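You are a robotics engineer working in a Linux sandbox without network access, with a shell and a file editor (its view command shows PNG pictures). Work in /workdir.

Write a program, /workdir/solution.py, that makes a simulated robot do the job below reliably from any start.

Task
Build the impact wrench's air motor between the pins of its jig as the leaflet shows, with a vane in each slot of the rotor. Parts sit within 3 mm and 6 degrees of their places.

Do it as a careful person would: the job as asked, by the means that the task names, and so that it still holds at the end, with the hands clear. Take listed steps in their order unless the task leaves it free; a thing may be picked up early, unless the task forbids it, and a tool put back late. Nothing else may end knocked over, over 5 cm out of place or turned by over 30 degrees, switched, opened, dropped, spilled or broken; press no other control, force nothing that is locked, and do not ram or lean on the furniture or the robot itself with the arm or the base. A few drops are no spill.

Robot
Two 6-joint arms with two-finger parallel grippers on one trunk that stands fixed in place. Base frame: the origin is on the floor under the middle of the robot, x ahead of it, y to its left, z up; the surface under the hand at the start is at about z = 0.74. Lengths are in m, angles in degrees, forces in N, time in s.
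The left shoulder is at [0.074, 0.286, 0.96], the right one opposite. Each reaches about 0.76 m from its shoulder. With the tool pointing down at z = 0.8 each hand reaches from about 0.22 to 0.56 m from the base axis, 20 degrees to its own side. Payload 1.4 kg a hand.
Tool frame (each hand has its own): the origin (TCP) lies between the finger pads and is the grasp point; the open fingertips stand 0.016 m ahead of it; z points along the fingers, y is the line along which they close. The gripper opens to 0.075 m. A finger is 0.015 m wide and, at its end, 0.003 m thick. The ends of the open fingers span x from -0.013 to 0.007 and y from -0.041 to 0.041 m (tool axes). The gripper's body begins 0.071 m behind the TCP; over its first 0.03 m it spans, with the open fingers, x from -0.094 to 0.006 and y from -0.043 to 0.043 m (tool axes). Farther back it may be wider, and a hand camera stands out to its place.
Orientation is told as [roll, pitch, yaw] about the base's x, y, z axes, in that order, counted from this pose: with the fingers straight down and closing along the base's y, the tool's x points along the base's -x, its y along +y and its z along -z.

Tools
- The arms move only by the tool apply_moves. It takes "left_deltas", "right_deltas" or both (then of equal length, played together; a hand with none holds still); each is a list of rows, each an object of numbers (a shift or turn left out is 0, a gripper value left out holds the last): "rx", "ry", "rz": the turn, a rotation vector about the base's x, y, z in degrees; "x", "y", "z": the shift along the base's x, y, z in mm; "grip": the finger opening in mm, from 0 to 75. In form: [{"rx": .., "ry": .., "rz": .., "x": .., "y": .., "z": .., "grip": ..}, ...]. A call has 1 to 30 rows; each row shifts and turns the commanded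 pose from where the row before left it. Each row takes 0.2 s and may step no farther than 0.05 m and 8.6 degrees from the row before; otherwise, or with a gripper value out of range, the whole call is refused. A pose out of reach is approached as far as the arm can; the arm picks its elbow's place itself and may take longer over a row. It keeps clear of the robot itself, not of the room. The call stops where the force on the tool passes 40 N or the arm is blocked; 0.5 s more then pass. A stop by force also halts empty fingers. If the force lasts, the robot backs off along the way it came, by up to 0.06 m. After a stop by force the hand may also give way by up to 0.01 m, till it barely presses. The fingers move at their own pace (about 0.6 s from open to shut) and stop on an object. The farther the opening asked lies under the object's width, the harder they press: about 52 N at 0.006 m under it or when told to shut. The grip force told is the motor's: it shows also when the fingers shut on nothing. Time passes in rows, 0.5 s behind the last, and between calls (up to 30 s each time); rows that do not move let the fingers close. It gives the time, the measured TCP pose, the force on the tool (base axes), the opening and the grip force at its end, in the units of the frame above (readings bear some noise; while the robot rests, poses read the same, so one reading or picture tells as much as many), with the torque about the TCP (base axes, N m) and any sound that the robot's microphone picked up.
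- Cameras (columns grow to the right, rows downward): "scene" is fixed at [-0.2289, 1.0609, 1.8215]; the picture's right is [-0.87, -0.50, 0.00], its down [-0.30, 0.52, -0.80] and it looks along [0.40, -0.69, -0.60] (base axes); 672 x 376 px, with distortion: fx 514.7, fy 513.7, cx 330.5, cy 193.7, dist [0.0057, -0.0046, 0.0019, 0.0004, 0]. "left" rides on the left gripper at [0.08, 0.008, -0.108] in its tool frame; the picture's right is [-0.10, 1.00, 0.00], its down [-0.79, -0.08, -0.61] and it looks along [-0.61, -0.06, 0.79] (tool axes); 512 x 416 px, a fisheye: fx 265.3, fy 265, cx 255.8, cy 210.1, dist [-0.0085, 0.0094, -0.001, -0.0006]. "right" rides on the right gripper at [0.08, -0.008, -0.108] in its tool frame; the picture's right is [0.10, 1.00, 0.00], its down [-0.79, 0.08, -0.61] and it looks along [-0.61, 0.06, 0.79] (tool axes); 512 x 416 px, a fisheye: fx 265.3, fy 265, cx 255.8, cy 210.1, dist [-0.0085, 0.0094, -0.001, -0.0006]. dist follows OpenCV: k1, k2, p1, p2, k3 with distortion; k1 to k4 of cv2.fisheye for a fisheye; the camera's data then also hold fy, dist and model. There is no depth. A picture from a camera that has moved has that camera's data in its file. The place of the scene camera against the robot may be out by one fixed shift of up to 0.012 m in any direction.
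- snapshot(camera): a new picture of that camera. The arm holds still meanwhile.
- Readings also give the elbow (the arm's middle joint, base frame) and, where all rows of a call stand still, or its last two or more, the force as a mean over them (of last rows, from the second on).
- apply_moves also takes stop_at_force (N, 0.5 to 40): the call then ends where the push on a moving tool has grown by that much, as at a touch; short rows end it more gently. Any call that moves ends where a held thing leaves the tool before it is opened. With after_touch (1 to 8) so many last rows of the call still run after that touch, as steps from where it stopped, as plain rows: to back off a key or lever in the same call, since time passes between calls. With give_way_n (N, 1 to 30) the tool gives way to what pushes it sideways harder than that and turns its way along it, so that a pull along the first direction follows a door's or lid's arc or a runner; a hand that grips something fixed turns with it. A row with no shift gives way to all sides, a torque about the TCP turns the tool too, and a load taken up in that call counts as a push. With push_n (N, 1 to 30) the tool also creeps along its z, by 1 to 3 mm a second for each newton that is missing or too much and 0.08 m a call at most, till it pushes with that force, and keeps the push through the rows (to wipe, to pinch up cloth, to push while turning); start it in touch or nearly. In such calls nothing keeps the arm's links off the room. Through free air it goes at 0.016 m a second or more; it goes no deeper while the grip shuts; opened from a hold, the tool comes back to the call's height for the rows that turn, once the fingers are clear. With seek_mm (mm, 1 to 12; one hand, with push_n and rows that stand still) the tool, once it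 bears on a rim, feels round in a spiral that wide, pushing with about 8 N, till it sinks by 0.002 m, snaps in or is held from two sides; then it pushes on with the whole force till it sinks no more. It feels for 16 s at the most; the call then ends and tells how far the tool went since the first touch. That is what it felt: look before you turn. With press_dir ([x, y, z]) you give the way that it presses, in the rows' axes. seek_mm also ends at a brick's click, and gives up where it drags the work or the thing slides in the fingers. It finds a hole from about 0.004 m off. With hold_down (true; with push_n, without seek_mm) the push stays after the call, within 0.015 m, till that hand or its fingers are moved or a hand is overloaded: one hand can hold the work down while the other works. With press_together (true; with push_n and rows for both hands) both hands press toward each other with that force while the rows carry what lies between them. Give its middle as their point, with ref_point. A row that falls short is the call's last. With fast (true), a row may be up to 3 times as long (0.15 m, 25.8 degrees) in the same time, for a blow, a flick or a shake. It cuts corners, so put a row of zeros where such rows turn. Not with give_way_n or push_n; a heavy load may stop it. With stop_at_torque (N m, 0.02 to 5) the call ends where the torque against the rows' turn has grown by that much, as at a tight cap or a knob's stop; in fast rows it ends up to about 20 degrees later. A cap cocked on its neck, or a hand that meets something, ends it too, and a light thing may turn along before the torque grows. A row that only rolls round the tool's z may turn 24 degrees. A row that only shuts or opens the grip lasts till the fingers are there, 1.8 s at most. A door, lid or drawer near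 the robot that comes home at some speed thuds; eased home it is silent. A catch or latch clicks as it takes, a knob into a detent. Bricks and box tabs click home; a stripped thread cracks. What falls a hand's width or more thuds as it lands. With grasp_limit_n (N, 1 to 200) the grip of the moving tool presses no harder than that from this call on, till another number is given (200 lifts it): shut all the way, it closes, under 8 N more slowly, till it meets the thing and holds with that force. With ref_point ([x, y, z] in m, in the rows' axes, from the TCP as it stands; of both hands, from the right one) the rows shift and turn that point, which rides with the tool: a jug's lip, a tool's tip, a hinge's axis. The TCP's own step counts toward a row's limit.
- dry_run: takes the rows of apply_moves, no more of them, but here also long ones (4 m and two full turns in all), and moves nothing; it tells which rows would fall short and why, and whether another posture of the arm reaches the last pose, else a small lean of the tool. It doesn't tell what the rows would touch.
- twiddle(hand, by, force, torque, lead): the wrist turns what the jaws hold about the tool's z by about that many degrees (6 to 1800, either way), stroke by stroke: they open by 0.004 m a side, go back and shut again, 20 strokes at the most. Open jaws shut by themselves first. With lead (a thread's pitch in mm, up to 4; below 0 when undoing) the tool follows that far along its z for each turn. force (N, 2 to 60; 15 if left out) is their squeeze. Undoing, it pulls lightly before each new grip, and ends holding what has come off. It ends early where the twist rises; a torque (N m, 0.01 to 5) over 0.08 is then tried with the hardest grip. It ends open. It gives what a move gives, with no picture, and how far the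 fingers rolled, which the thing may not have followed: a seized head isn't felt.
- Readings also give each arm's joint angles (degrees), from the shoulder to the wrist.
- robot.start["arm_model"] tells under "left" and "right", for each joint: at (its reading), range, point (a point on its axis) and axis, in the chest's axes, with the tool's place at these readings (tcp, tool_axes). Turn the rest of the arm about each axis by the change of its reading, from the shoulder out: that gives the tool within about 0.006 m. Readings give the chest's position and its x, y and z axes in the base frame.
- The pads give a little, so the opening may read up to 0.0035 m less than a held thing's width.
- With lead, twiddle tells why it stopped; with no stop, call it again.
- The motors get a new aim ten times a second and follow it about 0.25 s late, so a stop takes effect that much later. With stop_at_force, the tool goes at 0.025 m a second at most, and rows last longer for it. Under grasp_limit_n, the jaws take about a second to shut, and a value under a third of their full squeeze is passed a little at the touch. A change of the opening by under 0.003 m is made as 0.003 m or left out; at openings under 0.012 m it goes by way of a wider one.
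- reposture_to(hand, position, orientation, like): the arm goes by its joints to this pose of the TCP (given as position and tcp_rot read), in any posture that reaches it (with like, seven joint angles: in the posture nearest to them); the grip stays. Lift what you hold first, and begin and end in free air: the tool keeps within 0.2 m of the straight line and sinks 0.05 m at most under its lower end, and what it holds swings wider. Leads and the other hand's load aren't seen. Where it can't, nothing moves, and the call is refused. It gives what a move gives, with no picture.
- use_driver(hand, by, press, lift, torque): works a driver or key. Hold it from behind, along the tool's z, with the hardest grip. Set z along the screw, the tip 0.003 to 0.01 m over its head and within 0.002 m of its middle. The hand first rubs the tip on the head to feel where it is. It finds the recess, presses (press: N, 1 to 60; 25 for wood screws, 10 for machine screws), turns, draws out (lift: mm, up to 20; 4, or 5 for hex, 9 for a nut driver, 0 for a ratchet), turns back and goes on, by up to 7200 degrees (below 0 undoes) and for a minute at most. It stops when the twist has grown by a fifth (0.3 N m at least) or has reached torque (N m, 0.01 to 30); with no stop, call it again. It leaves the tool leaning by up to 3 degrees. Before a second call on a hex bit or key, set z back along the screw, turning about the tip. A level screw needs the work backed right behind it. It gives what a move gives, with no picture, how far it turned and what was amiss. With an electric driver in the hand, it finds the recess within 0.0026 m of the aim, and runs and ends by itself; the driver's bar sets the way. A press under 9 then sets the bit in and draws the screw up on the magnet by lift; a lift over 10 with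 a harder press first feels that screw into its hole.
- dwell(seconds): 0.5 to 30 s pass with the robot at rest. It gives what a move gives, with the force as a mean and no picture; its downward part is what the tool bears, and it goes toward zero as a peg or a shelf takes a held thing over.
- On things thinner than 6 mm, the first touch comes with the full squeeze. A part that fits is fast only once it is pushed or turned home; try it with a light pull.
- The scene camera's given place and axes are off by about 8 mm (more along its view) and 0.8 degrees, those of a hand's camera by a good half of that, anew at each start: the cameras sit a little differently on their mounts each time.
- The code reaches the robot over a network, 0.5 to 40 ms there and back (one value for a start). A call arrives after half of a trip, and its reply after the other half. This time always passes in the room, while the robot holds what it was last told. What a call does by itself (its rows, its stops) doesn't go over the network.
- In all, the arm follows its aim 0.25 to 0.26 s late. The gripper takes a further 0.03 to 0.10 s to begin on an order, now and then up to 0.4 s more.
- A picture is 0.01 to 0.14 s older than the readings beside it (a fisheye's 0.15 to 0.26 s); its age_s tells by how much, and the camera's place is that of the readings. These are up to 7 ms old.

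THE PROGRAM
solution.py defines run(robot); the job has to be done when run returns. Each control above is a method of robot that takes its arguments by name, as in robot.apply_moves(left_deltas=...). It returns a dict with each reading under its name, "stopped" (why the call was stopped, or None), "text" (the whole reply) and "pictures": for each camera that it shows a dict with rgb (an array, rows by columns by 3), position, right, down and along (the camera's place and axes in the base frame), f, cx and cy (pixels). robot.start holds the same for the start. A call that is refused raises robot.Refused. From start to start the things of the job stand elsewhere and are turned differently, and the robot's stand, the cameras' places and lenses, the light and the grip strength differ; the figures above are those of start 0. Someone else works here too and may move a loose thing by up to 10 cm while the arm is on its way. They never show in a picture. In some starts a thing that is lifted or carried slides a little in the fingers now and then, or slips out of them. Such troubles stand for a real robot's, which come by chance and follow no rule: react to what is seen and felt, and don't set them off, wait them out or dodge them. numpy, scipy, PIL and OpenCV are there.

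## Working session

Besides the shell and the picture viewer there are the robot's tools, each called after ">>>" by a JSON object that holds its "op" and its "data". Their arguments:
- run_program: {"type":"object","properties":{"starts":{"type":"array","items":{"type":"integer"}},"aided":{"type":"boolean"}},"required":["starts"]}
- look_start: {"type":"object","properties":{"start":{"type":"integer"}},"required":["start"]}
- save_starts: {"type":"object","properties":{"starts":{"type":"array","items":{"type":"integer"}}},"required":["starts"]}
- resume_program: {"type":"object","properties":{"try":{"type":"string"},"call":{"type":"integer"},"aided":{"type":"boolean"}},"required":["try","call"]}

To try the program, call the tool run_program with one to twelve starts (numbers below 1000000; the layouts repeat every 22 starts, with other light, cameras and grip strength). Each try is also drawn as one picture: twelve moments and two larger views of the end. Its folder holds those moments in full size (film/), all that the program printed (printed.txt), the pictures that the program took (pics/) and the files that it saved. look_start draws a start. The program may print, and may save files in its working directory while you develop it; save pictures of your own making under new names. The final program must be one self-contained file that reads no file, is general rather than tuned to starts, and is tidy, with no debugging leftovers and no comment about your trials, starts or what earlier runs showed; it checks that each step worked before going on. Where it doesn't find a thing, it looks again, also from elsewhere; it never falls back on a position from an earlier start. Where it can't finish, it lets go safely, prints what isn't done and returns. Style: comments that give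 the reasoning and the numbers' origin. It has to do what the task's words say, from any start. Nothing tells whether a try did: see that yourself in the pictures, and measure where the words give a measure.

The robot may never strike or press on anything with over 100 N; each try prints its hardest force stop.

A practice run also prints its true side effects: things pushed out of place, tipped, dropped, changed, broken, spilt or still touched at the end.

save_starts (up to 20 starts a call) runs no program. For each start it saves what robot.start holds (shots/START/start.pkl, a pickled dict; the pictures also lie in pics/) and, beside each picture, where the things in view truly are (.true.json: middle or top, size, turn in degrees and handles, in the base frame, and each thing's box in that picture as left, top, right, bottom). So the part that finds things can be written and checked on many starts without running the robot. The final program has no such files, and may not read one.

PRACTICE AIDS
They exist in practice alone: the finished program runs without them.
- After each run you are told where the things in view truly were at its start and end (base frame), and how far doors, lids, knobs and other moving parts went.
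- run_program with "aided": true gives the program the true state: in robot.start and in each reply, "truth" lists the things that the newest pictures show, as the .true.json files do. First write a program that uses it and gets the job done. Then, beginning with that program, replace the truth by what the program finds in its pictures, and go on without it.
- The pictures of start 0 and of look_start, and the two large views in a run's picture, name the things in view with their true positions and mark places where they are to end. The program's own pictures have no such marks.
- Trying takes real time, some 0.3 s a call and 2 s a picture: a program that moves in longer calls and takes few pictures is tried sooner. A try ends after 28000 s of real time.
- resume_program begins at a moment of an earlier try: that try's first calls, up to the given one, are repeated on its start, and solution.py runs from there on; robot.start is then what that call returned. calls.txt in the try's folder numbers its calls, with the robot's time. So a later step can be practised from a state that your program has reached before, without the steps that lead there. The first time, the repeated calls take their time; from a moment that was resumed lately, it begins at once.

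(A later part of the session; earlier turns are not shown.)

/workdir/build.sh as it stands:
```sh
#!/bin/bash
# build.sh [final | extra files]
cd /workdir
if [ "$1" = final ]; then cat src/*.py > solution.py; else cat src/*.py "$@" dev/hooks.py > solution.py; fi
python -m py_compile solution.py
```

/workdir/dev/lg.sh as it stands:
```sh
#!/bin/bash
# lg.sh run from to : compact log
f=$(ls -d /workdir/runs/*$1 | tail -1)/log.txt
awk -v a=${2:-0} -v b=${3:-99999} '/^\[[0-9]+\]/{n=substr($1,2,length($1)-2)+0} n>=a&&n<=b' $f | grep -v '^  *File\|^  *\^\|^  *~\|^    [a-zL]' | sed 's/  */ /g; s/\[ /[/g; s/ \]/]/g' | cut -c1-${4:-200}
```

```bash
cd /workdir && cat src/25_parts* src/20_shapes*
```

```text
# ---------------------------------------------------------------- the things, as measured in close-up pictures
# Each stands upright in its own frame, with the origin in the middle of its underside.

def facing(eye, radius, centre=(0, 0)):
    """The headings between which a cylinder's side faces the eye."""
    to_eye = eye[:2] - centre
    spread = np.degrees(np.arccos(min(0.99, radius / max(np.linalg.norm(to_eye), 1e-6))))
    return heading(to_eye) - spread, heading(to_eye) + spread


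def off_slots(edges, count, half_width):
    """Without the samples that fall into one of `count` radial slots, the first of which lies along x."""
    angle = wrap(np.degrees(np.arctan2(edges[:, 1], edges[:, 0])), 360 / count)
    return edges[np.hypot(edges[:, 0], edges[:, 1]) * np.abs(np.sin(np.radians(angle))) > half_width + 0.5]


class Shape:
    """`solids` make up a thing's body. `outline` gives the edges that stay put when a round thing
    turns about its axis, `marks` those that go round with it; it looks the same every SYMMETRY degrees."""
    SYMMETRY = None

    @cached_property
    def points(self):
        return np.vstack([solid.points for solid in self.solids])

    def gap(self, points):
        return np.min([solid.gap(points) for solid in self.solids], axis=0)

    def edges(self, eye):
        return np.vstack([self.outline(eye), self.marks(eye)])


class Only(Shape):
    """A shape with some of its edges."""

    def __init__(self, shape, edges):
        self.solids, self.edges = shape.solids, edges


class Hand(Shape):
    """The gripper in the tool frame, at one opening; `whole` adds what its own camera never sees."""

    def __init__(self, opening, whole=False):
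        self.half = opening / 2
        self.solids = [block(-94, 8, -62, 62, -140, -58)]
        for side in (1, -1):
            ends = [(6.5, 16, 2.7), (-6.5, 16, 2.7), (6.5, -10, 7.2), (-26, -10, 7.2)]
            roots = [(6.5, -10, 7.2), (-26, -10, 7.2), (6.5, -50, 23.5), (-58, -37, 18), (6.5, -62, 23.5), (-88, -62, 23.5)]
            for corners in (ends, roots):
                self.solids.append(Hull([(x, side * (self.half + y), z) for x, z, thick in corners for y in (0, thick)]))
        if whole:
            camera = Pose((80, 0, -108), turn(EY * -37.6)) @ block(-16, 16, -26, 26, -30, 5).corners
            self.solids += [Hull(np.vstack([camera, block(0, 8, -26, 26, -150, -120).corners])), block(-85, -5, -40, 40, -240, -140)]

    def edges(self, eye):
        """The fingers' outlines: their outer edge on the camera's side, the tip, and the far edge of the pad."""
        outer = [(6.5, 22.1, -46), (6.5, 7.2, -10), (6.5, 2.65, 15.8), (6.5, 0.45, 15.8)]
        inner = [(-7.0, 0.45, 15), (-20, 0.45, 0), (-33, 0.45, -20)]
        return np.vstack([path([(x, side * (self.half + y), z) for x, y, z in corners[::side]], DARK)
                          for side in (1, -1) for corners in (outer, inner)])


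class Jig(Shape):
    """The blue plate with its seat; the two pins stand on the y axis. FOOT and BRIM are where its chamfered edges show."""
    NAME = "jig"
    HALF_X, HALF_Y, FOOT, BASE = 42.2, 50.15, 1.4, 5.8
    SEAT_R, BRIM, SEAT, HOLE_R = 29.1, 14.5, 16.0, 6.8
    SCREW_X, SCREW_Y, SCREW_Z, SCREW_R = 34.2, 42.25, 8.7, 3.9
    LABEL_0, LABEL_1, LABEL_Y = -40.5, -30.8, 26.3
    PIN_Y, PIN_R, PIN_TOP = 25.6, 1.85, 84.5

    def __init__(self):
        self.solids = [block(-self.HALF_X, self.HALF_X, -self.HALF_Y, self.HALF_Y, 0, self.BASE),
                       Round(self.SEAT_R, 0, self.BRIM, bore=self.HOLE_R)]
        self.solids += [Round(self.PIN_R, 0, self.PIN_TOP, (0, y)) for y in (-self.PIN_Y, self.PIN_Y)]

    def edges(self, eye):
        rim = rectangle(-self.HALF_X, self.HALF_X, -self.HALF_Y, self.HALF_Y, self.FOOT, BLUE, 2.5)
        rim[np.cross(rim[:, 3:6], eye - rim[:, :3])[:, 2] > 0, 2] = self.BASE  # far sides show their upper edge
        out = [rim, rectangle(self.LABEL_0, self.LABEL_1, -self.LABEL_Y, self.LABEL_Y, self.BASE, BRIGHT, 2.5),
               arc(self.SEAT_R, self.BRIM, step=3), arc(self.HOLE_R, self.BRIM, DARK)]
        out += [arc(self.SCREW_R, self.SCREW_Z, BRIGHT, centre=(a * self.SCREW_X, b * self.SCREW_Y))
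                for a in (-1, 1) for b in (-1, 1)]
        out += [flanks(self.PIN_R, self.SEAT + 2, self.PIN_TOP - 3, eye, step=2.5, centre=(0, y))
                for y in (-self.PIN_Y, self.PIN_Y)]
        return np.vstack(out)


class Ring(Shape):
    """What the end plates and the cylinder share: a round outside with two notches on the x axis."""
    RADIUS, NOTCH_R, NOTCH_HALF = 27.0, 23.0, 2.5
    SYMMETRY, BORE_AT = 180, (0.0, 0.0)

    def __init__(self):
        self.solids = [Round(self.RADIUS, 0, self.HEIGHT, bore=self.BORE, bore_centre=self.BORE_AT)]

    def outline(self, eye):
        first, last = facing(eye, self.RADIUS)
        rim = [arc(self.RADIUS, self.HEIGHT, self.SHOULDER, first, last), arc(self.RADIUS, 0, self.FOOT, first, last),
               arc(self.RADIUS, self.HEIGHT, self.BACK, last, first + 360), flanks(self.RADIUS, 0, self.HEIGHT, eye, self.FOOT)]
        return np.vstack([off_slots(np.vstack(rim), 2, self.NOTCH_HALF), self.face()])

    def marks(self, eye):
        r, y, z = self.NOTCH_R, self.NOTCH_HALF, self.HEIGHT
        x = np.sqrt(self.RADIUS ** 2 - y ** 2)
        notch = [path([(x, y, z), (r, y, z), (r, -y, z), (x, -y, z)], self.NOTCH, 0.9),
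                 line((x, y, 0), (x, y, z), self.NOTCH), line((x, -y, z), (x, -y, 0), self.NOTCH)]
        return spun(np.vstack(notch), (0, 180))


class BlackPlate(Ring):
    NAME, HEIGHT, BORE = "black end plate", 11.5, 4.9
    BACK, SHOULDER, FOOT, NOTCH = DARK, BRIGHT, DARK, ANY

    def face(self):
        return arc(self.BORE, self.HEIGHT, step=1.5)


class BronzePlate(Ring):
    NAME, HEIGHT, BORE, SEAL_IN, SEAL_OUT = "bronze end plate", 12.0, 5.75, 8.14, 12.13
    BACK, SHOULDER, FOOT, NOTCH = NOT_GREEN, BRIGHT, NOT_GREEN, DARK

    def face(self):
        return np.vstack([arc(self.BORE, self.HEIGHT, DARK), arc(self.SEAL_IN, self.HEIGHT, BRIGHT),
                          arc(self.SEAL_OUT, self.HEIGHT, DARK)])


class Cylinder(Ring):
    """Its bore is off the middle, so that the rotor touches the thick wall."""
    NAME, HEIGHT, BORE, BORE_AT, SYMMETRY = "cylinder", 40.0, 21.15, (0.0, 3.0), 360
    BACK, SHOULDER, FOOT, NOTCH = ANY, BRIGHT, DARK, DARK

    def face(self):
        return np.zeros((0, 7))

    def marks(self, eye):
        return np.vstack([super().marks(eye), arc(self.BORE, self.HEIGHT - 0.5, DARK, centre=self.BORE_AT),
                          arc(self.BORE, 0, BRIGHT, centre=self.BORE_AT)])


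class Rotor(Shape):
    """The origin is under the slotted body; the stub hangs below it, the splined shaft stands on it."""
    NAME, SYMMETRY = "rotor", 60
    RADIUS, HEIGHT, SLOT_R, SLOT_HALF = 18.0, 40.0, 6.4, 1.85
    SHAFT_R, SHAFT_TOP, STUB_R, STUB = 5.0, 60.6, 4.5, 11.0

    def __init__(self):
        self.solids = [Round(self.RADIUS, 0, self.HEIGHT), Round(self.SHAFT_R, 0, self.SHAFT_TOP),
                       Round(self.STUB_R, -self.STUB, 0)]

    def ends(self, eye):
        return np.vstack([flanks(self.SHAFT_R - 0.3, self.HEIGHT, self.SHAFT_TOP, eye), arc(self.SHAFT_R, self.SHAFT_TOP, step=1.5),
                          flanks(self.STUB_R, -self.STUB, 0, eye), arc(self.STUB_R, -self.STUB, step=1.5)])

    def rims(self):
        return off_slots(np.vstack([arc(self.RADIUS, self.HEIGHT), arc(self.RADIUS, 0)]), 6, self.SLOT_HALF)

    def outline(self, eye):
        return np.vstack([self.rims(), flanks(self.RADIUS, 0, self.HEIGHT, eye), self.ends(eye)])

    def edges(self, eye):
        """Without the flanks: they mirror what is behind them, and the nearest slot would be taken for them."""
        return np.vstack([self.rims(), self.ends(eye), self.marks(eye)])

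    def marks(self, eye):
        r, y, z = self.SLOT_R, self.SLOT_HALF, self.HEIGHT
        x = np.sqrt(self.RADIUS ** 2 - y ** 2)
        mouth = lambda height: [(x, y, height), (r, y, height), (r, -y, height), (x, -y, height)]
        # An end face shows its slots unless it is seen at a glancing angle; the lower one lies in the shade.
        slot = [line((x, y, 0), (x, y, z), ANY), line((x, -y, z), (x, -y, 0), ANY)]
        if unit(eye - EZ * z)[2] > 0.2:
            slot.append(path(mouth(z), DARK, 1.2))
        elif unit(eye)[2] < -0.4:
            slot.append(path(mouth(0)[::-1], ANY, 4))
        slots = spun(np.vstack(slot), range(0, 360, 60))
        # A slot seen from the side is too narrow to show both of its edges.
        aslant = (unit(slots[:, :2]) * unit(eye[:2] - slots[:, :2])).sum(1) < 0.35
        return slots[~(aslant & (np.abs(slots[:, 5]) > 0.5))]


class Vane(Shape):
    """Wide along x, thin along y."""
    NAME = "vane"
    HALF_X, HALF_Y, HEIGHT = 5.5, 1.5, 40.0

    def __init__(self):
        self.solids = [block(-self.HALF_X, self.HALF_X, -self.HALF_Y, self.HALF_Y, 0, self.HEIGHT)]

    def edges(self, eye):
        return box_outline((self.HALF_X, self.HALF_Y, self.HEIGHT), eye, RED, 1.2)


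def box_outline(size, eye, kind, step):
    """The edges of a box (half length, half width, height) at which a seen face meets an unseen one."""
    half, middle = np.array(size) * [1, 1, 0.5], EZ * size[2] / 2
    seen = lambda normal: normal @ (eye - middle) > np.abs(normal) @ half
    out = []
    for front in np.vstack([np.eye(3), -np.eye(3)]):
        for back in np.vstack([np.eye(3), -np.eye(3)]):
            if front @ back == 0 and seen(front) and not seen(back):
                along = np.cross(front, back)
                out.append(line(middle + (front + back - along) * half, middle + (front + back + along) * half, kind, step))
    return np.vstack(out)


class Rack(Shape):
    """The wooden block: six slots that hold a vane each, wide along x, and a hole for the rotor's stub.
    With `vanes`, the vanes in these slots count as part of it."""
    NAME = "rack"
    HALF_X, HALF_Y, HEIGHT, HOLE = 52.0, 82.0, 18.0, (0.0, 48.0)
    SLOTS = [np.array([x, y, 4.0]) for x in (35, 0, -35) for y in (-62, -17)]

    def __init__(self, vanes=()):
        self.vanes = vanes
        self.solids = [block(-self.HALF_X, self.HALF_X, -self.HALF_Y, self.HALF_Y, 0, self.HEIGHT)]
        self.solids += [Hull(Vane().solids[0].corners + slot) for slot in vanes]

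    def edges(self, eye):
        top = rectangle(-self.HALF_X, self.HALF_X, -self.HALF_Y, self.HALF_Y, self.HEIGHT, BRIGHT, 4)
        near = np.cross(top[:, 3:6], eye - top[:, :3])[:, 2] < 0
        vanes = [placed(Vane().edges(eye - slot), Pose(slot))[::2] for slot in self.vanes]
        return np.vstack([box_outline((self.HALF_X, self.HALF_Y, self.HEIGHT), eye, RED, 4), top[near], *vanes])


class Leaflet(Shape):
    """The card behind the jig, which leans back by 27 degrees. Others stand in a row with it, so it is
    taken as a long wall; the origin lies on its front foot."""
    NAME = "leaflet"

    def __init__(self):
        self.solids = [Hull([(x, y, z) for x, z in ((0, 0), (135, 265), (150, 0)) for y in (-450, 650)])]

    def edges(self, eye):
        return line(EY * 170, EY * -110, NOT_GREEN, 3)

# ---------------------------------------------------------------- shapes: edges to look for, solids that hide them and are in the way

class Round:
    """A solid cylinder or a tube along z."""

    def __init__(self, radius, z0, z1, centre=(0, 0), bore=0.0, bore_centre=(0, 0)):
        self.radius, self.z0, self.z1, self.bore = radius, z0, z1, bore
        self.centre, self.bore_centre = np.array(centre, float), np.array(bore_centre, float)
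        self.points = np.vstack([arc(radius, z, step=7, centre=centre)[:, :3] for z in np.linspace(z0, z1, int((z1 - z0) / 10) + 2)])

    def gap(self, points):
        """About how far points lie outside."""
        sideways = np.linalg.norm(points[..., :2] - self.centre, axis=-1) - self.radius
        return np.maximum(sideways, np.maximum(self.z0 - points[..., 2], points[..., 2] - self.z1))

    def hides(self, points, eye, grow):
        step = eye - points

        def span(radius, centre):
            """The stretch of point + t * step that lies within this radius."""
            o, d = points[:, :2] - centre, step[:, :2]
            a = (d * d).sum(1) + 1e-9
            mid = -(o * d).sum(1) / a
            half = mid ** 2 - ((o * o).sum(1) - radius ** 2) / a
            half = np.where(half > 0, np.sqrt(np.abs(half)), -1.0)
            return mid - half, mid + half

        dz = np.where(np.abs(step[:, 2]) < 1e-6, 1e-6, step[:, 2])
        ta, tb = (self.z0 - grow - points[:, 2]) / dz, (self.z1 + grow - points[:, 2]) / dz
        t0, t1 = span(self.radius + grow, self.centre)
        t0 = np.maximum(np.maximum(t0, np.minimum(ta, tb)), 0)
        t1 = np.minimum(np.minimum(t1, np.maximum(ta, tb)), 1)
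        hit = t0 < t1
        if self.bore:
            b0, b1 = span(self.bore - grow, self.bore_centre)
            hit &= (t0 < b0) | (t1 > b1)
        return hit


class Hull:
    """The convex hull of some corners."""

    def __init__(self, corners):
        hull = ConvexHull(corners)
        self.corners, self.planes = hull.points, np.unique(hull.equations.round(6), axis=0)
        self.sides = {tuple(sorted(pair)) for face in hull.simplices for pair in zip(face, np.roll(face, 1))}

    @property
    def points(self):
        ends = self.corners[np.array(list(self.sides))]
        between = [np.linspace(a, b, min(4, int(np.linalg.norm(b - a) / 25)) + 2)[1:-1] for a, b in ends]
        return np.vstack([self.corners] + between)

    def gap(self, points):
        return (points @ self.planes[:, :3].T + self.planes[:, 3]).max(-1)

    def hides(self, points, eye, grow):
        outside = points @ self.planes[:, :3].T + self.planes[:, 3] - grow
        rate = (eye - points) @ self.planes[:, :3].T
        t = -outside / np.where(np.abs(rate) < 1e-9, 1e-9, rate)
        return np.where(rate < 0, t, 0).max(1).clip(0) < np.where(rate >= 0, t, 1).min(1).clip(None, 1)


def block(x0, x1, y0, y1, z0, z1):
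    return Hull([(x, y, z) for x in (x0, x1) for y in (y0, y1) for z in (z0, z1)])


# An edge is sampled as rows of seven numbers: a point, the edge's direction, and its kind.
# The kind tells what is known of its two sides: seen from the camera, the side to the left
# of the direction is the brighter, the bluer, ... one. (Weights of red, green and blue.)
ANY, BRIGHT, DARK, BLUE, RED, NOT_GREEN = range(6)
KINDS = unit(np.array([(0, 0, 0), (1, 1, 1), (-1, -1, -1), (-0.3, -0.7, 1), (1, -0.8, -0.2), (0.7, -1, 0.3)], np.float32))


def line(a, b, kind=ANY, step=2.0, margin=0.6):
    a, b = np.array(a, float), np.array(b, float)
    length = np.linalg.norm(b - a)
    count = max(2, int(round(length / step)))
    s = np.linspace(margin, length - margin, count)
    return np.c_[a + np.outer(s, (b - a) / length), np.tile(np.r_[(b - a) / length, kind], (count, 1))]


def path(corners, kind=ANY, step=2.0):
    return np.vstack([line(a, b, kind, step) for a, b in zip(corners, corners[1:])])


def rectangle(x0, x1, y0, y1, z, kind=ANY, step=2.0):
    """Counter-clockwise from above, so that the kind tells of the inside; likewise for arcs."""
    return path([(x0, y0, z), (x1, y0, z), (x1, y1, z), (x0, y1, z), (x0, y0, z)], kind, step)


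def arc(radius, z, kind=ANY, first=0.0, last=360.0, step=2.0, centre=(0, 0)):
    count = max(3, int(np.radians(last - first) * radius / step))
    a = np.radians(first + (last - first) * (np.arange(count) + 0.5) / count)
    c, s = np.cos(a), np.sin(a)
    return np.c_[centre[0] + radius * c, centre[1] + radius * s, z + 0 * a, -s, c, 0 * a, kind + 0 * a]


def flanks(radius, z0, z1, eye, kind=ANY, step=2.0, centre=(0, 0)):
    """The two outlines of a cylinder's side as seen from `eye`."""
    to_eye = eye[:2] - centre
    distance = np.linalg.norm(to_eye)
    if distance < 1.2 * radius:
        return np.zeros((0, 7))
    spread = np.degrees(np.arccos(radius / distance))
    left, right = (np.r_[centre, 0] + radius * level(heading(to_eye) + side * spread) for side in (-1, 1))
    return np.vstack([line(left + EZ * z1, left + EZ * z0, kind, step), line(right + EZ * z0, right + EZ * z1, kind, step)])


def placed(edges, pose):
    return np.c_[pose @ edges[:, :3], edges[:, 3:6] @ pose.R.T, edges[:, 6]]


def spun(edges, angles):
    """Copies of some edges, turned about z."""
    return np.vstack([placed(edges, upright((0, 0, 0), a)) for a in angles])
```

```bash
cd /workdir && cat src/30_view*; cat dev/stat.py dev/l.sh dev/show.py dev/tr.py; ./build.sh; ls
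```

```text
# ---------------------------------------------------------------- pictures

class View:
    """One picture of a hand camera (a fisheye), and the camera's pose."""

    def __init__(self, picture):
        self.rgb = np.asarray(picture["rgb"]).astype(np.float32)
        # The square root evens out the contrast of edges in dark and in bright places.
        self.tone = cv2.GaussianBlur(16 * np.sqrt(self.rgb + 8), (0, 0), 0.7)
        self.slopes = [cv2.Sobel(self.tone, -1, *d, scale=0.125) for d in ((1, 0), (0, 1))]
        self.focal = np.array([picture["f"], picture.get("fy", picture["f"])], float)
        self.middle = np.array([picture["cx"], picture["cy"]], float)
        self.lens = np.r_[np.asarray(picture["dist"], float)[3::-1], 1.0]
        axes = np.column_stack([picture["right"], picture["down"], picture["along"]])
        self.told = Pose(1000 * np.asarray(picture["position"]), Rotation.from_matrix(axes).as_matrix())
        self.pose, self.tool, self.hand, self.anchored = self.told, None, [], False

    def place(self, tool, mount, carried):
        """Sets where the tool was; `carried` lists the (shape, pose) of what rode on it."""
        self.tool, self.pose = tool, tool @ mount
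        self.hand = [(shape, tool @ pose) for shape, pose in carried]

    @cached_property
    def colours(self):
        """Logarithms of red to green, of blue to green, and of green, each counted from the green table's.
        That takes out the light and the camera's cast."""
        red, green, blue = np.log(cv2.GaussianBlur(self.rgb, (0, 0), 0.8) + 6).transpose(2, 0, 1)
        colours = np.stack([red - green, blue - green, green], -1)
        lit = colours[green > np.median(green)]
        greenness = -np.maximum(lit[:, 0], lit[:, 1])
        return colours - np.median(lit[greenness > np.percentile(greenness, 80)], axis=0)

    def pixels(self, points):
        q = (points - self.pose.p) @ self.pose.R
        r = np.maximum(np.hypot(q[..., 0], q[..., 1]), 1e-9)
        angle = np.arctan2(r, q[..., 2])
        return q[..., :2] * (angle * np.polyval(self.lens, angle ** 2) / r)[..., None] * self.focal + self.middle

    def rays(self, pixels):
        q = (np.asarray(pixels, float) - self.middle) / self.focal
        r = np.maximum(np.linalg.norm(q, axis=-1), 1e-9)
        angle = r
        for _ in range(4):
            angle = r / np.polyval(self.lens, angle ** 2)
        return np.concatenate([q * (np.sin(angle) / r)[..., None], np.cos(angle)[..., None]], -1) @ self.pose.R.T

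    def shows(self, pixels, margin=4):
        """Inside the frame, and inside the lens's image circle (275 px across its radius)."""
        height, width = self.rgb.shape[:2]
        return ((pixels > margin).all(-1) & (pixels < np.array([width, height]) - 1 - margin).all(-1)
                & (np.linalg.norm(pixels - self.middle, axis=-1) < 272 - margin))

    def sample(self, image, pixels):
        flat = pixels.reshape(len(pixels), -1, 2).astype(np.float32)
        values = cv2.remap(image, flat, None, cv2.INTER_CUBIC, borderMode=cv2.BORDER_REPLICATE)
        return values.reshape(pixels.shape[:-1] + image.shape[2:])

    def trace(self, edges):
        """Where edges lie in the picture, and the unit vector from each toward its left side."""
        at = self.pixels(edges[:, :3])
        along = unit(self.pixels(edges[:, :3] + 0.1 * edges[:, 3:6]) - at)
        return at, along[:, ::-1] * [1, -1]

    def per_mm(self, points, directions):
        """How many pixels each point moves along its direction in the picture for 1 mm along x, y and z."""
        at = self.pixels(points)
        return np.column_stack([((self.pixels(points + 0.1 * e) - at) * directions).sum(1) for e in (EX, EY, EZ)]) / 0.1

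    def find_edges(self, at, across, kinds, reach):
        """How far across (px) the nearest clear edge lies from each place, and its contrast."""
        offsets = np.arange(-reach - 1.5, reach + 1.6, 0.5)
        grid = at[:, None] + offsets[None, :, None] * across[:, None]
        along = (across[:, ::-1] * [-1, 1])[:, None]
        profile = sum(self.sample(self.tone, grid + s * along) for s in (-1, 0, 1)) / 3
        slope = contrast(profile[:, 2:] - profile[:, :-2], kinds)
        before, here, after = slope[:, :-2], slope[:, 1:-1], slope[:, 2:]
        offsets = offsets[2:-2]
        merit = np.where((here >= before) & (here > after), here / (here + 10), 0)
        merit = merit * np.exp(-0.5 * (offsets / (0.7 * reach + 0.3)) ** 2)
        best = (np.arange(len(at)), merit.argmax(1))
        bend = np.maximum(2 * here[best] - before[best] - after[best], 1e-6)
        fine = np.clip((after[best] - before[best]) / (2 * bend), -0.5, 0.5)
        return offsets[best[1]] + 0.5 * fine, np.where(merit[best] > 0, here[best], 0)


def pixels_for(view, point, length):
    """About how many pixels a length spans at this point."""
    return int(np.clip(view.focal[0] * length / np.linalg.norm(point - view.pose.p), 5, 32))


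def contrast(change, kinds):
    """How much of a change of colour (edges first, colours last) is of each edge's kind."""
    shape = (-1,) + (1,) * (change.ndim - 2)
    signed = (change * KINDS[kinds.astype(int)].reshape(shape + (3,))).sum(-1)
    return np.where(kinds.reshape(shape) == ANY, np.linalg.norm(change, axis=-1), np.maximum(signed, 0))


def hidden(points, eye, things, grow):
    """Which points one of the (shape, pose) things hides from `eye`."""
    out = np.zeros(len(points), bool)
    for shape, pose in things:
        back = pose.inv()
        local, local_eye = back @ points, back @ eye
        for solid in shape.solids:
            out |= solid.hides(local, local_eye, grow)
    return out


def visible_edges(view, shape, pose, others=()):
    """The edges of a shape (in its own frame) that the camera should see."""
    edges = shape.edges(pose.inv() @ view.pose.p)
    points = pose @ edges[:, :3]
    keep = view.shows(view.pixels(points)) & ~hidden(points, view.pose.p, [(shape, pose)], -0.3)
    # Other things are taken a little larger, so that their outlines are not mistaken for this one's.
    keep &= ~hidden(points, view.pose.p, view.hand + list(others), 0.8)
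    return edges[keep]


def edge_equations(view, edges, origin, reach):
    """For edges placed in the room: how far (px) the picture wants each moved, how the six
    numbers of a move about `origin` do that, and how clear each edge is (0 to 1)."""
    at, across = view.trace(edges)
    offset, strength = view.find_edges(at, across, edges[:, 6], reach)
    slope = view.per_mm(edges[:, :3], across)
    rows = np.c_[slope, np.radians(np.cross(edges[:, :3] - origin, slope))]
    return offset, rows, strength ** 2 / (strength ** 2 + 3.0 ** 2)


def covariance(spread):
    """Of a pose, from six deviations along the room's axes (or a covariance already)."""
    return np.diag(np.square(spread, dtype=float)) if np.ndim(spread) == 1 else spread


def along(shift, by):
    """The covariance of a pose that may be off by this move."""
    return np.outer(np.r_[shift, by], np.r_[shift, by])


class Fit:
    """A pose found in a picture. `score` is the share of the expected edges that were there,
    `count` how many were expected, `information` the inverse covariance that they give."""

    def __init__(self, pose, score=0.0, count=0, information=np.zeros((6, 6))):
        self.pose, self.score, self.count, self.information = pose, score, count, information


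def fit(views, shape, pose, spread, others=(), reaches=(4, 3, 2, 1.5, 1.2), expected=None):
    """Moves a shape till its edges lie on those of a view, or of a list of views.

    `spread` tells how far it may lie from `expected`.
    """
    expected = expected or pose
    prior = np.linalg.inv(covariance(spread))
    for reach in reaches:
        sights = [(view, placed(visible_edges(view, shape, pose, others), pose)) for view in np.atleast_1d(views)]
        equations = [edge_equations(view, edges, pose.p, reach) for view, edges in sights if len(edges) >= 8]
        if not equations:
            return Fit(pose)
        offset, rows, clear = (np.concatenate(parts) for parts in zip(*equations))
        pull, step = prior @ expected.minus(pose), np.zeros(6)
        for scale in (0.6, 0.4, 0.3, 0.3):
            weight = clear / (1 + ((offset - rows @ step) / (scale * reach)) ** 2) ** 2
            # Neighbouring samples err together, so each counts as if good to 1 px only.
            information = rows.T @ (rows * weight[:, None])
            step = np.linalg.solve(information + prior, rows.T @ (weight * offset) + pull)
        pose = pose.moved(step[:3], step[3:])
    score = np.mean(clear * np.exp(-0.5 * ((offset - rows @ step) / 0.6) ** 2))
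    return Fit(pose, score, len(rows), information)


def slide_to_edges(view, shape, pose, spread, others, radius, keep):
    """The best few poses among those that differ from `pose` by a shift in the picture of up to `radius` px, with their merits."""
    edges = placed(visible_edges(view, shape, pose, others), pose)
    if len(edges) < 8:
        return []
    edges = edges[::max(1, len(edges) // 150)]
    at, across = view.trace(edges)
    gx, gy = view.slopes
    steps = np.arange(-radius, radius + 1)
    u = np.clip(np.round(at[:, 0, None, None]).astype(int) + steps[None, None, :], 0, gx.shape[1] - 1)
    v = np.clip(np.round(at[:, 1, None, None]).astype(int) + steps[None, :, None], 0, gx.shape[0] - 1)
    nx, ny = (across[:, k, None, None, None].astype(np.float32) for k in (0, 1))
    su, sv = gx[v, u], gy[v, u]
    with_it, against = contrast(su * nx + sv * ny, edges[:, 6]), np.linalg.norm(su * ny - sv * nx, axis=3)
    merit = (np.maximum(with_it - against, 0) / (with_it + 4)).mean(0)
    peaks = np.argwhere(merit == cv2.dilate(merit, np.ones((5, 5))))
    peaks = peaks[np.argsort(-merit[tuple(peaks.T)])[:keep]]
    middle = edges[:, :3].mean(0)
    rays = view.rays(view.pixels(middle) + steps[peaks[:, ::-1]])
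    # Along each ray, the place that the spread makes likeliest.
    weighted = np.linalg.solve(covariance(spread)[:3, :3], rays.T).T
    distances = weighted @ (middle - view.pose.p) / (weighted * rays).sum(1)
    return [Fit(pose.moved(view.pose.p + distance * ray - middle), merit[tuple(peak)]) for distance, ray, peak in zip(distances, rays, peaks)]


def best(fits):
    return max(fits, key=lambda found: found.score, default=Fit(Pose()))


def ranked(fits, count):
    return sorted(fits, key=lambda found: -found.score)[:count]


def search(view, shape, poses, spread, others=(), radius=12, keep=2):
    """The best fit that starts within `radius` px of one of these poses."""
    starts = [start for pose in poses for start in slide_to_edges(view, shape, pose, spread, others, radius, keep)]
    rough = [fit(view, shape, start.pose, spread, others, (4, 2.5, 1.5)) for start in ranked(starts, 6)]
    return best(fit(view, shape, found.pose, spread, others, (2.5, 1.5, 1.2, 1.2)) for found in ranked(rough, 3))


def spin_to_marks(view, shape, pose, others, within=180.0, keep=2):
    """The best few of the poses that differ from `pose` by a turn about the shape's axis."""
    within = min(within, shape.SYMMETRY / 2)
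    poses = [pose @ upright((0, 0, 0), angle) for angle in np.arange(-within, within, 3.0)]
    marks = [placed(shape.marks(turned.inv() @ view.pose.p), turned) for turned in poses]
    edges, owner = np.vstack(marks), np.repeat(np.arange(len(poses)), [len(some) for some in marks])
    seen = view.shows(view.pixels(edges[:, :3])) & ~hidden(edges[:, :3], view.pose.p, view.hand + list(others), 0.8)
    seen &= np.concatenate([~hidden(some[:, :3], view.pose.p, [(shape, turned)], -0.3) for some, turned in zip(marks, poses)])
    if not seen.any():
        return [pose]
    offset, strength = view.find_edges(*view.trace(edges[seen]), edges[seen, 6], 2)
    there = strength / (strength + 6) * np.exp(-0.5 * (offset / 1.2) ** 2)
    merit = np.bincount(owner[seen], there, len(poses)) / (np.bincount(owner[seen], minlength=len(poses)) + 10)
    peaks = np.flatnonzero((merit >= np.roll(merit, 1)) & (merit >= np.roll(merit, -1)))
    return [poses[k] for k in peaks[np.argsort(-merit[peaks])[:keep]]]


def locate(view, shape, poses, spread, others=(), radius=12, within=180.0):
    """Like `search`; a round thing may also be turned about its axis by up to `within`."""
    if not shape.SYMMETRY:
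        return search(view, shape, poses, spread, others, radius)
    rough = search(view, Only(shape, shape.outline), poses, spread, others, radius)
    if rough.score < 0.3:
        return rough
    spread = covariance(spread) + along(np.zeros(3), 5 * rough.pose.R[:, 2])
    return best(fit(view, shape, pose, spread, others, (2.5, 2, 1.5, 1.2, 1.2))
                for pose in spin_to_marks(view, shape, rough.pose, others, within))


def measure_mount(picture, told):
    """Where a hand's camera truly sits in the tool frame, from the outlines of the open fingers.

    It is off by some millimetres and tenths of a degree. The fingers are tried at several distances,
    since their two edges are easily mixed up.
    """
    view, hand = View(picture), Hand(OPEN)
    view.pose, hand.solids = told, []
    spread = [4, 4, 4, 0.45, 0.45, 0.45]
    starts = [start for depth in (-10, -5, 0, 5, 10)
              for start in slide_to_edges(view, hand, Pose(depth * told.R[:, 2]), spread, (), 30, 1)]
    found = best(fit(view, hand, start.pose, spread, (), (6, 4, 3, 2, 1.5, 1.2), Pose()) for start in starts)
    return Fit(found.pose.inv() @ told, found.score)


class Plan:
    """What some views show of the level plane at one height, as a map with 2 mm cells.

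    `test` picks out colours; `marked` tells for each cell what share of the views that see it show
    such a colour. A view doesn't see a cell if its line of sight meets something that is known.
    """
    CELL = 2.0

    def __init__(self, views, corner, size, height, known, test):
        x, y = np.meshgrid(*(np.arange(low, low + length, self.CELL) for low, length in zip(corner, size)), indexing="ij")
        self.points = np.stack([x, y, height + 0 * x], -1)
        seeing, marking = np.zeros(x.shape), np.zeros(x.shape)
        for view in views:
            eye, pixels = view.pose.p, view.pixels(self.points)
            feet = eye + (self.points[::2, ::2] - eye) * eye[2] / max(eye[2] - height, 1)
            covered = hidden(feet.reshape(-1, 3), eye, view.hand + known, 2.5).reshape(feet.shape[:2])
            seen = view.shows(pixels) & ~covered.repeat(2, 0).repeat(2, 1)[:len(x), :x.shape[1]]
            seeing += seen
            marking += seen & test(*np.moveaxis(view.sample(view.colours, pixels), -1, 0))
        self.seen, self.marked = seeing > 0, marking / np.maximum(seeing, 1)

    def at(self, cells, points):
        index = np.round((points[..., :2] - self.points[0, 0, :2]) / self.CELL).astype(int)
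        return cells[tuple(np.moveaxis(np.clip(index, 0, np.array(cells.shape) - 1), -1, 0))]

    def share(self, kernel):
        """How much of what is seen of a kernel around each cell is marked; mostly unseen counts as little."""
        weights = (kernel / kernel.sum()).astype(np.float32)
        total = lambda cells: cv2.filter2D(cells.astype(np.float32), -1, weights, borderType=cv2.BORDER_CONSTANT)
        return total(self.marked) / np.maximum(total(self.seen), 0.45)

    def spots(self, shape, yaws, count):
        """Poses on the table at which a shape's footprint is marked and a band around it is not, the clearest first."""
        reach = self.CELL * (np.linalg.norm(shape.points[:, :2], axis=1).max() // self.CELL + 8)
        steps = np.arange(-reach, reach + 1, self.CELL)
        around = np.stack(np.meshgrid(steps, steps, [2.0], indexing="ij"), -1)[:, :, 0]
        gaps = [shape.gap(upright((0, 0, 0), -yaw) @ around) for yaw in yaws]
        merits = np.array([self.share(gap < 0) - 1.3 * self.share((gap > 2) & (gap < 14)) for gap in gaps])
        merit = cv2.GaussianBlur(merits.max(0), (0, 0), 1.5)
        peaks = np.argwhere((merit == cv2.dilate(merit, np.ones((21, 21)))) & (merit > 0.08))
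        return [upright(self.points[i, j] * [1, 1, 0], yaws[merits[:, i, j].argmax()])
                for i, j in peaks[np.argsort(-merit[tuple(peaks.T)])[:count]]]
# stat.py prefix : per-run digest of troubles, slides, stops
import sys,glob,re,numpy as np,pickle,os
num=lambda s:[float(x) for x in re.findall(r'-?\d+\.?\d*',s)]
for d in sorted(glob.glob(f'/workdir/runs/{sys.argv[1]}*/')):
    if not os.path.exists(d+'log.txt'): continue
    Ls=open(d+'log.txt').read().split('\n'); ev=[]; first=True; low=[]; lowsee=[]; al=[]; lag=0; name=''
    for l in Ls:
        m=re.match(r'\[(\d+)\] +(.*)',l)
        if not m:
            if 'Error' in l: ev.append(l[:80])
            continue
        n,t=int(m[1]),m[2]
        if t.startswith('plan'): name=t.split()[1]
        if '>> close_on' in t: first=True
        if t.startswith('grip'):
            v=num(t); g=np.array(v[2:])
            if (np.abs(g[:3]).max()>(3.5 if first else 1.8) or np.abs(g[3:]).max()>(5 if first else 3.5)): ev.append(f'{n}:{name} slid{"1" if first else ""} {g.round().astype(int).tolist()}'.replace(', ',' '))
            if v[0]<.4 and (first or v[1]>80): ev.append(f'{n}:{name} gripscore {v[0]}/{v[1]:.0f}')
            first=False
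        if t.startswith('<< lower') and num(t)[0]>3.5: low.append(n)
        if t.startswith('see') and 'True' in t:
            s=float(re.search(r'True (\S+)/',t)[1])
            if s<.5: lowsee.append(f'{n}:{s}')
        if t.startswith('look'):
            g=np.abs(num(t.split('lag')[1].split('open')[0])); lag=max(lag,g[:2].max())
        if t.startswith('STOP') or t.startswith('PRINT') : ev.append(f'{n}:'+t.replace('PRINT ','').replace('; looking again','')[:110])
        if '<< TROUBLE enter' in t or '<< TROUBLE seat' in t: ev.append(f'{n}:(in) '+t[17:60])
    S=int(d.split('start')[-1][:-1])
    print(f'{S} L{S%22} lag {lag:.0f} cpu {Ls[-2].split()[-1]} high@{low} lowsee {" ".join(lowsee)}\n   ',' | '.join(ev[:int(sys.argv[2]) if len(sys.argv)>2 else 14]))
#!/bin/bash
# l.sh run from to : terser log
/workdir/dev/lg.sh $1 $2 $3 | sed 's/corr.*lag/lag/; s/ F \[[^]]*\]//; s/moved.*//; s/ look right/ R/; s/ look left/ L/; s/tool //; s/ t0\.[0-9]//g' | cut -c1-${4:-130}
# show.py run cols size which [zoom] : overlays of looks. which: comma list of call numbers or a:b ; zoom: class name to crop round
exec(open('/workdir/dev/common.py').read())
def load_view(rec):
    v=View(rec['pic']); T=[(globals()[n](),Pose(*p) if p else None,Pose(*g) if g else None) for n,p,g in rec['things']]
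    v.place(Pose(*rec['tool']),Pose(*rec['mount']),[(Hand(rec['opening']),Pose())]+[(s,g) for s,p,g in T if g]); v.T=T
    return v
def draw(v,size,zoom=None,marks=True):
    items=[]; crop=[0,0,512,416]; hand=v.hand; known=[(s,p) for s,p,g in v.T if p and not g]; pts=[]
    for s,p,g in v.T:
        if g: v.hand=hand[:1]; e=placed(visible_edges(v,s,v.tool@g,known),v.tool@g); v.hand=hand
        elif p: e=placed(visible_edges(v,s,p,[k for k in known if k[0] is not s]),p)
        else: continue
        if len(e):
            items.append(e)
            if zoom and (type(s).__name__ in zoom.split('+') or 'held' in zoom and g): pts.append(v.pixels(e[:,:3]))
    if zoom and zoom[0].isdigit(): crop=[int(x) for x in zoom.split(',')]
    elif pts:
        a=np.vstack(pts); c=(a.min(0)+a.max(0))/2; r=np.ptp(a,axis=0).max()/2+15
        crop=[*np.maximum(c-r,0).astype(int),*np.minimum(c+r,[512,416]).astype(int)]
    return overlay(v,items if marks else [],size,crop)
if __name__=='__main__':
    ims=[]
    for run in sys.argv[1].split(','):
        V=pickle.load(open(glob.glob(f'/workdir/runs/*{run}/views.pkl')[-1],'rb')); w=sys.argv[4]
        ns=[n for n in V if int(w.split(':')[0])<=n<=int(w.split(':')[1])] if ':' in w else [int(x) for x in w.split(',')]
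        for n in ns:
            im=draw(load_view(V[n]),int(sys.argv[3]),sys.argv[5] if len(sys.argv)>5 and sys.argv[5]!='-' else None,len(sys.argv)<7); cv2.putText(im,f'{run[-6:]}:{n}',(4,14),0,.5,(0,255,255),1); ims.append(im)
    sheet(ims,int(sys.argv[2]),'/workdir/tmp/a.png')
# tr.py run : changes of the truth between pictures (things at rest or held), compact
import pickle,sys,glob,numpy as np
for run in sys.argv[1].split(','):
    T=pickle.load(open(glob.glob(f'/workdir/runs/*{run}/truth.pkl')[-1],'rb')); lo,hi=(int(x) for x in sys.argv[2:4]) if len(sys.argv)>3 else (0,1e9)
    last={}; seen=set(); print(run)
    for n,ts in T.items():
        out=[]
        for t in ts:
            if t[0]=='vane':
                if not any(np.abs(np.subtract(t[1:4],s)).max()<3 for s in seen):
                    seen.add(t[1:4]); out.append(t)
            elif t[0] not in last or np.abs(np.subtract(t[1:],last[t[0]][1:])).max()>2: last[t[0]]=t; out.append(t)
        if out and lo<=n<=hi: print(n,*[' '.join(map(str,t))+';' for t in out])
__pycache__
build.sh
dev
pics
runs
shots
solution.py
src
start0
tmp
```

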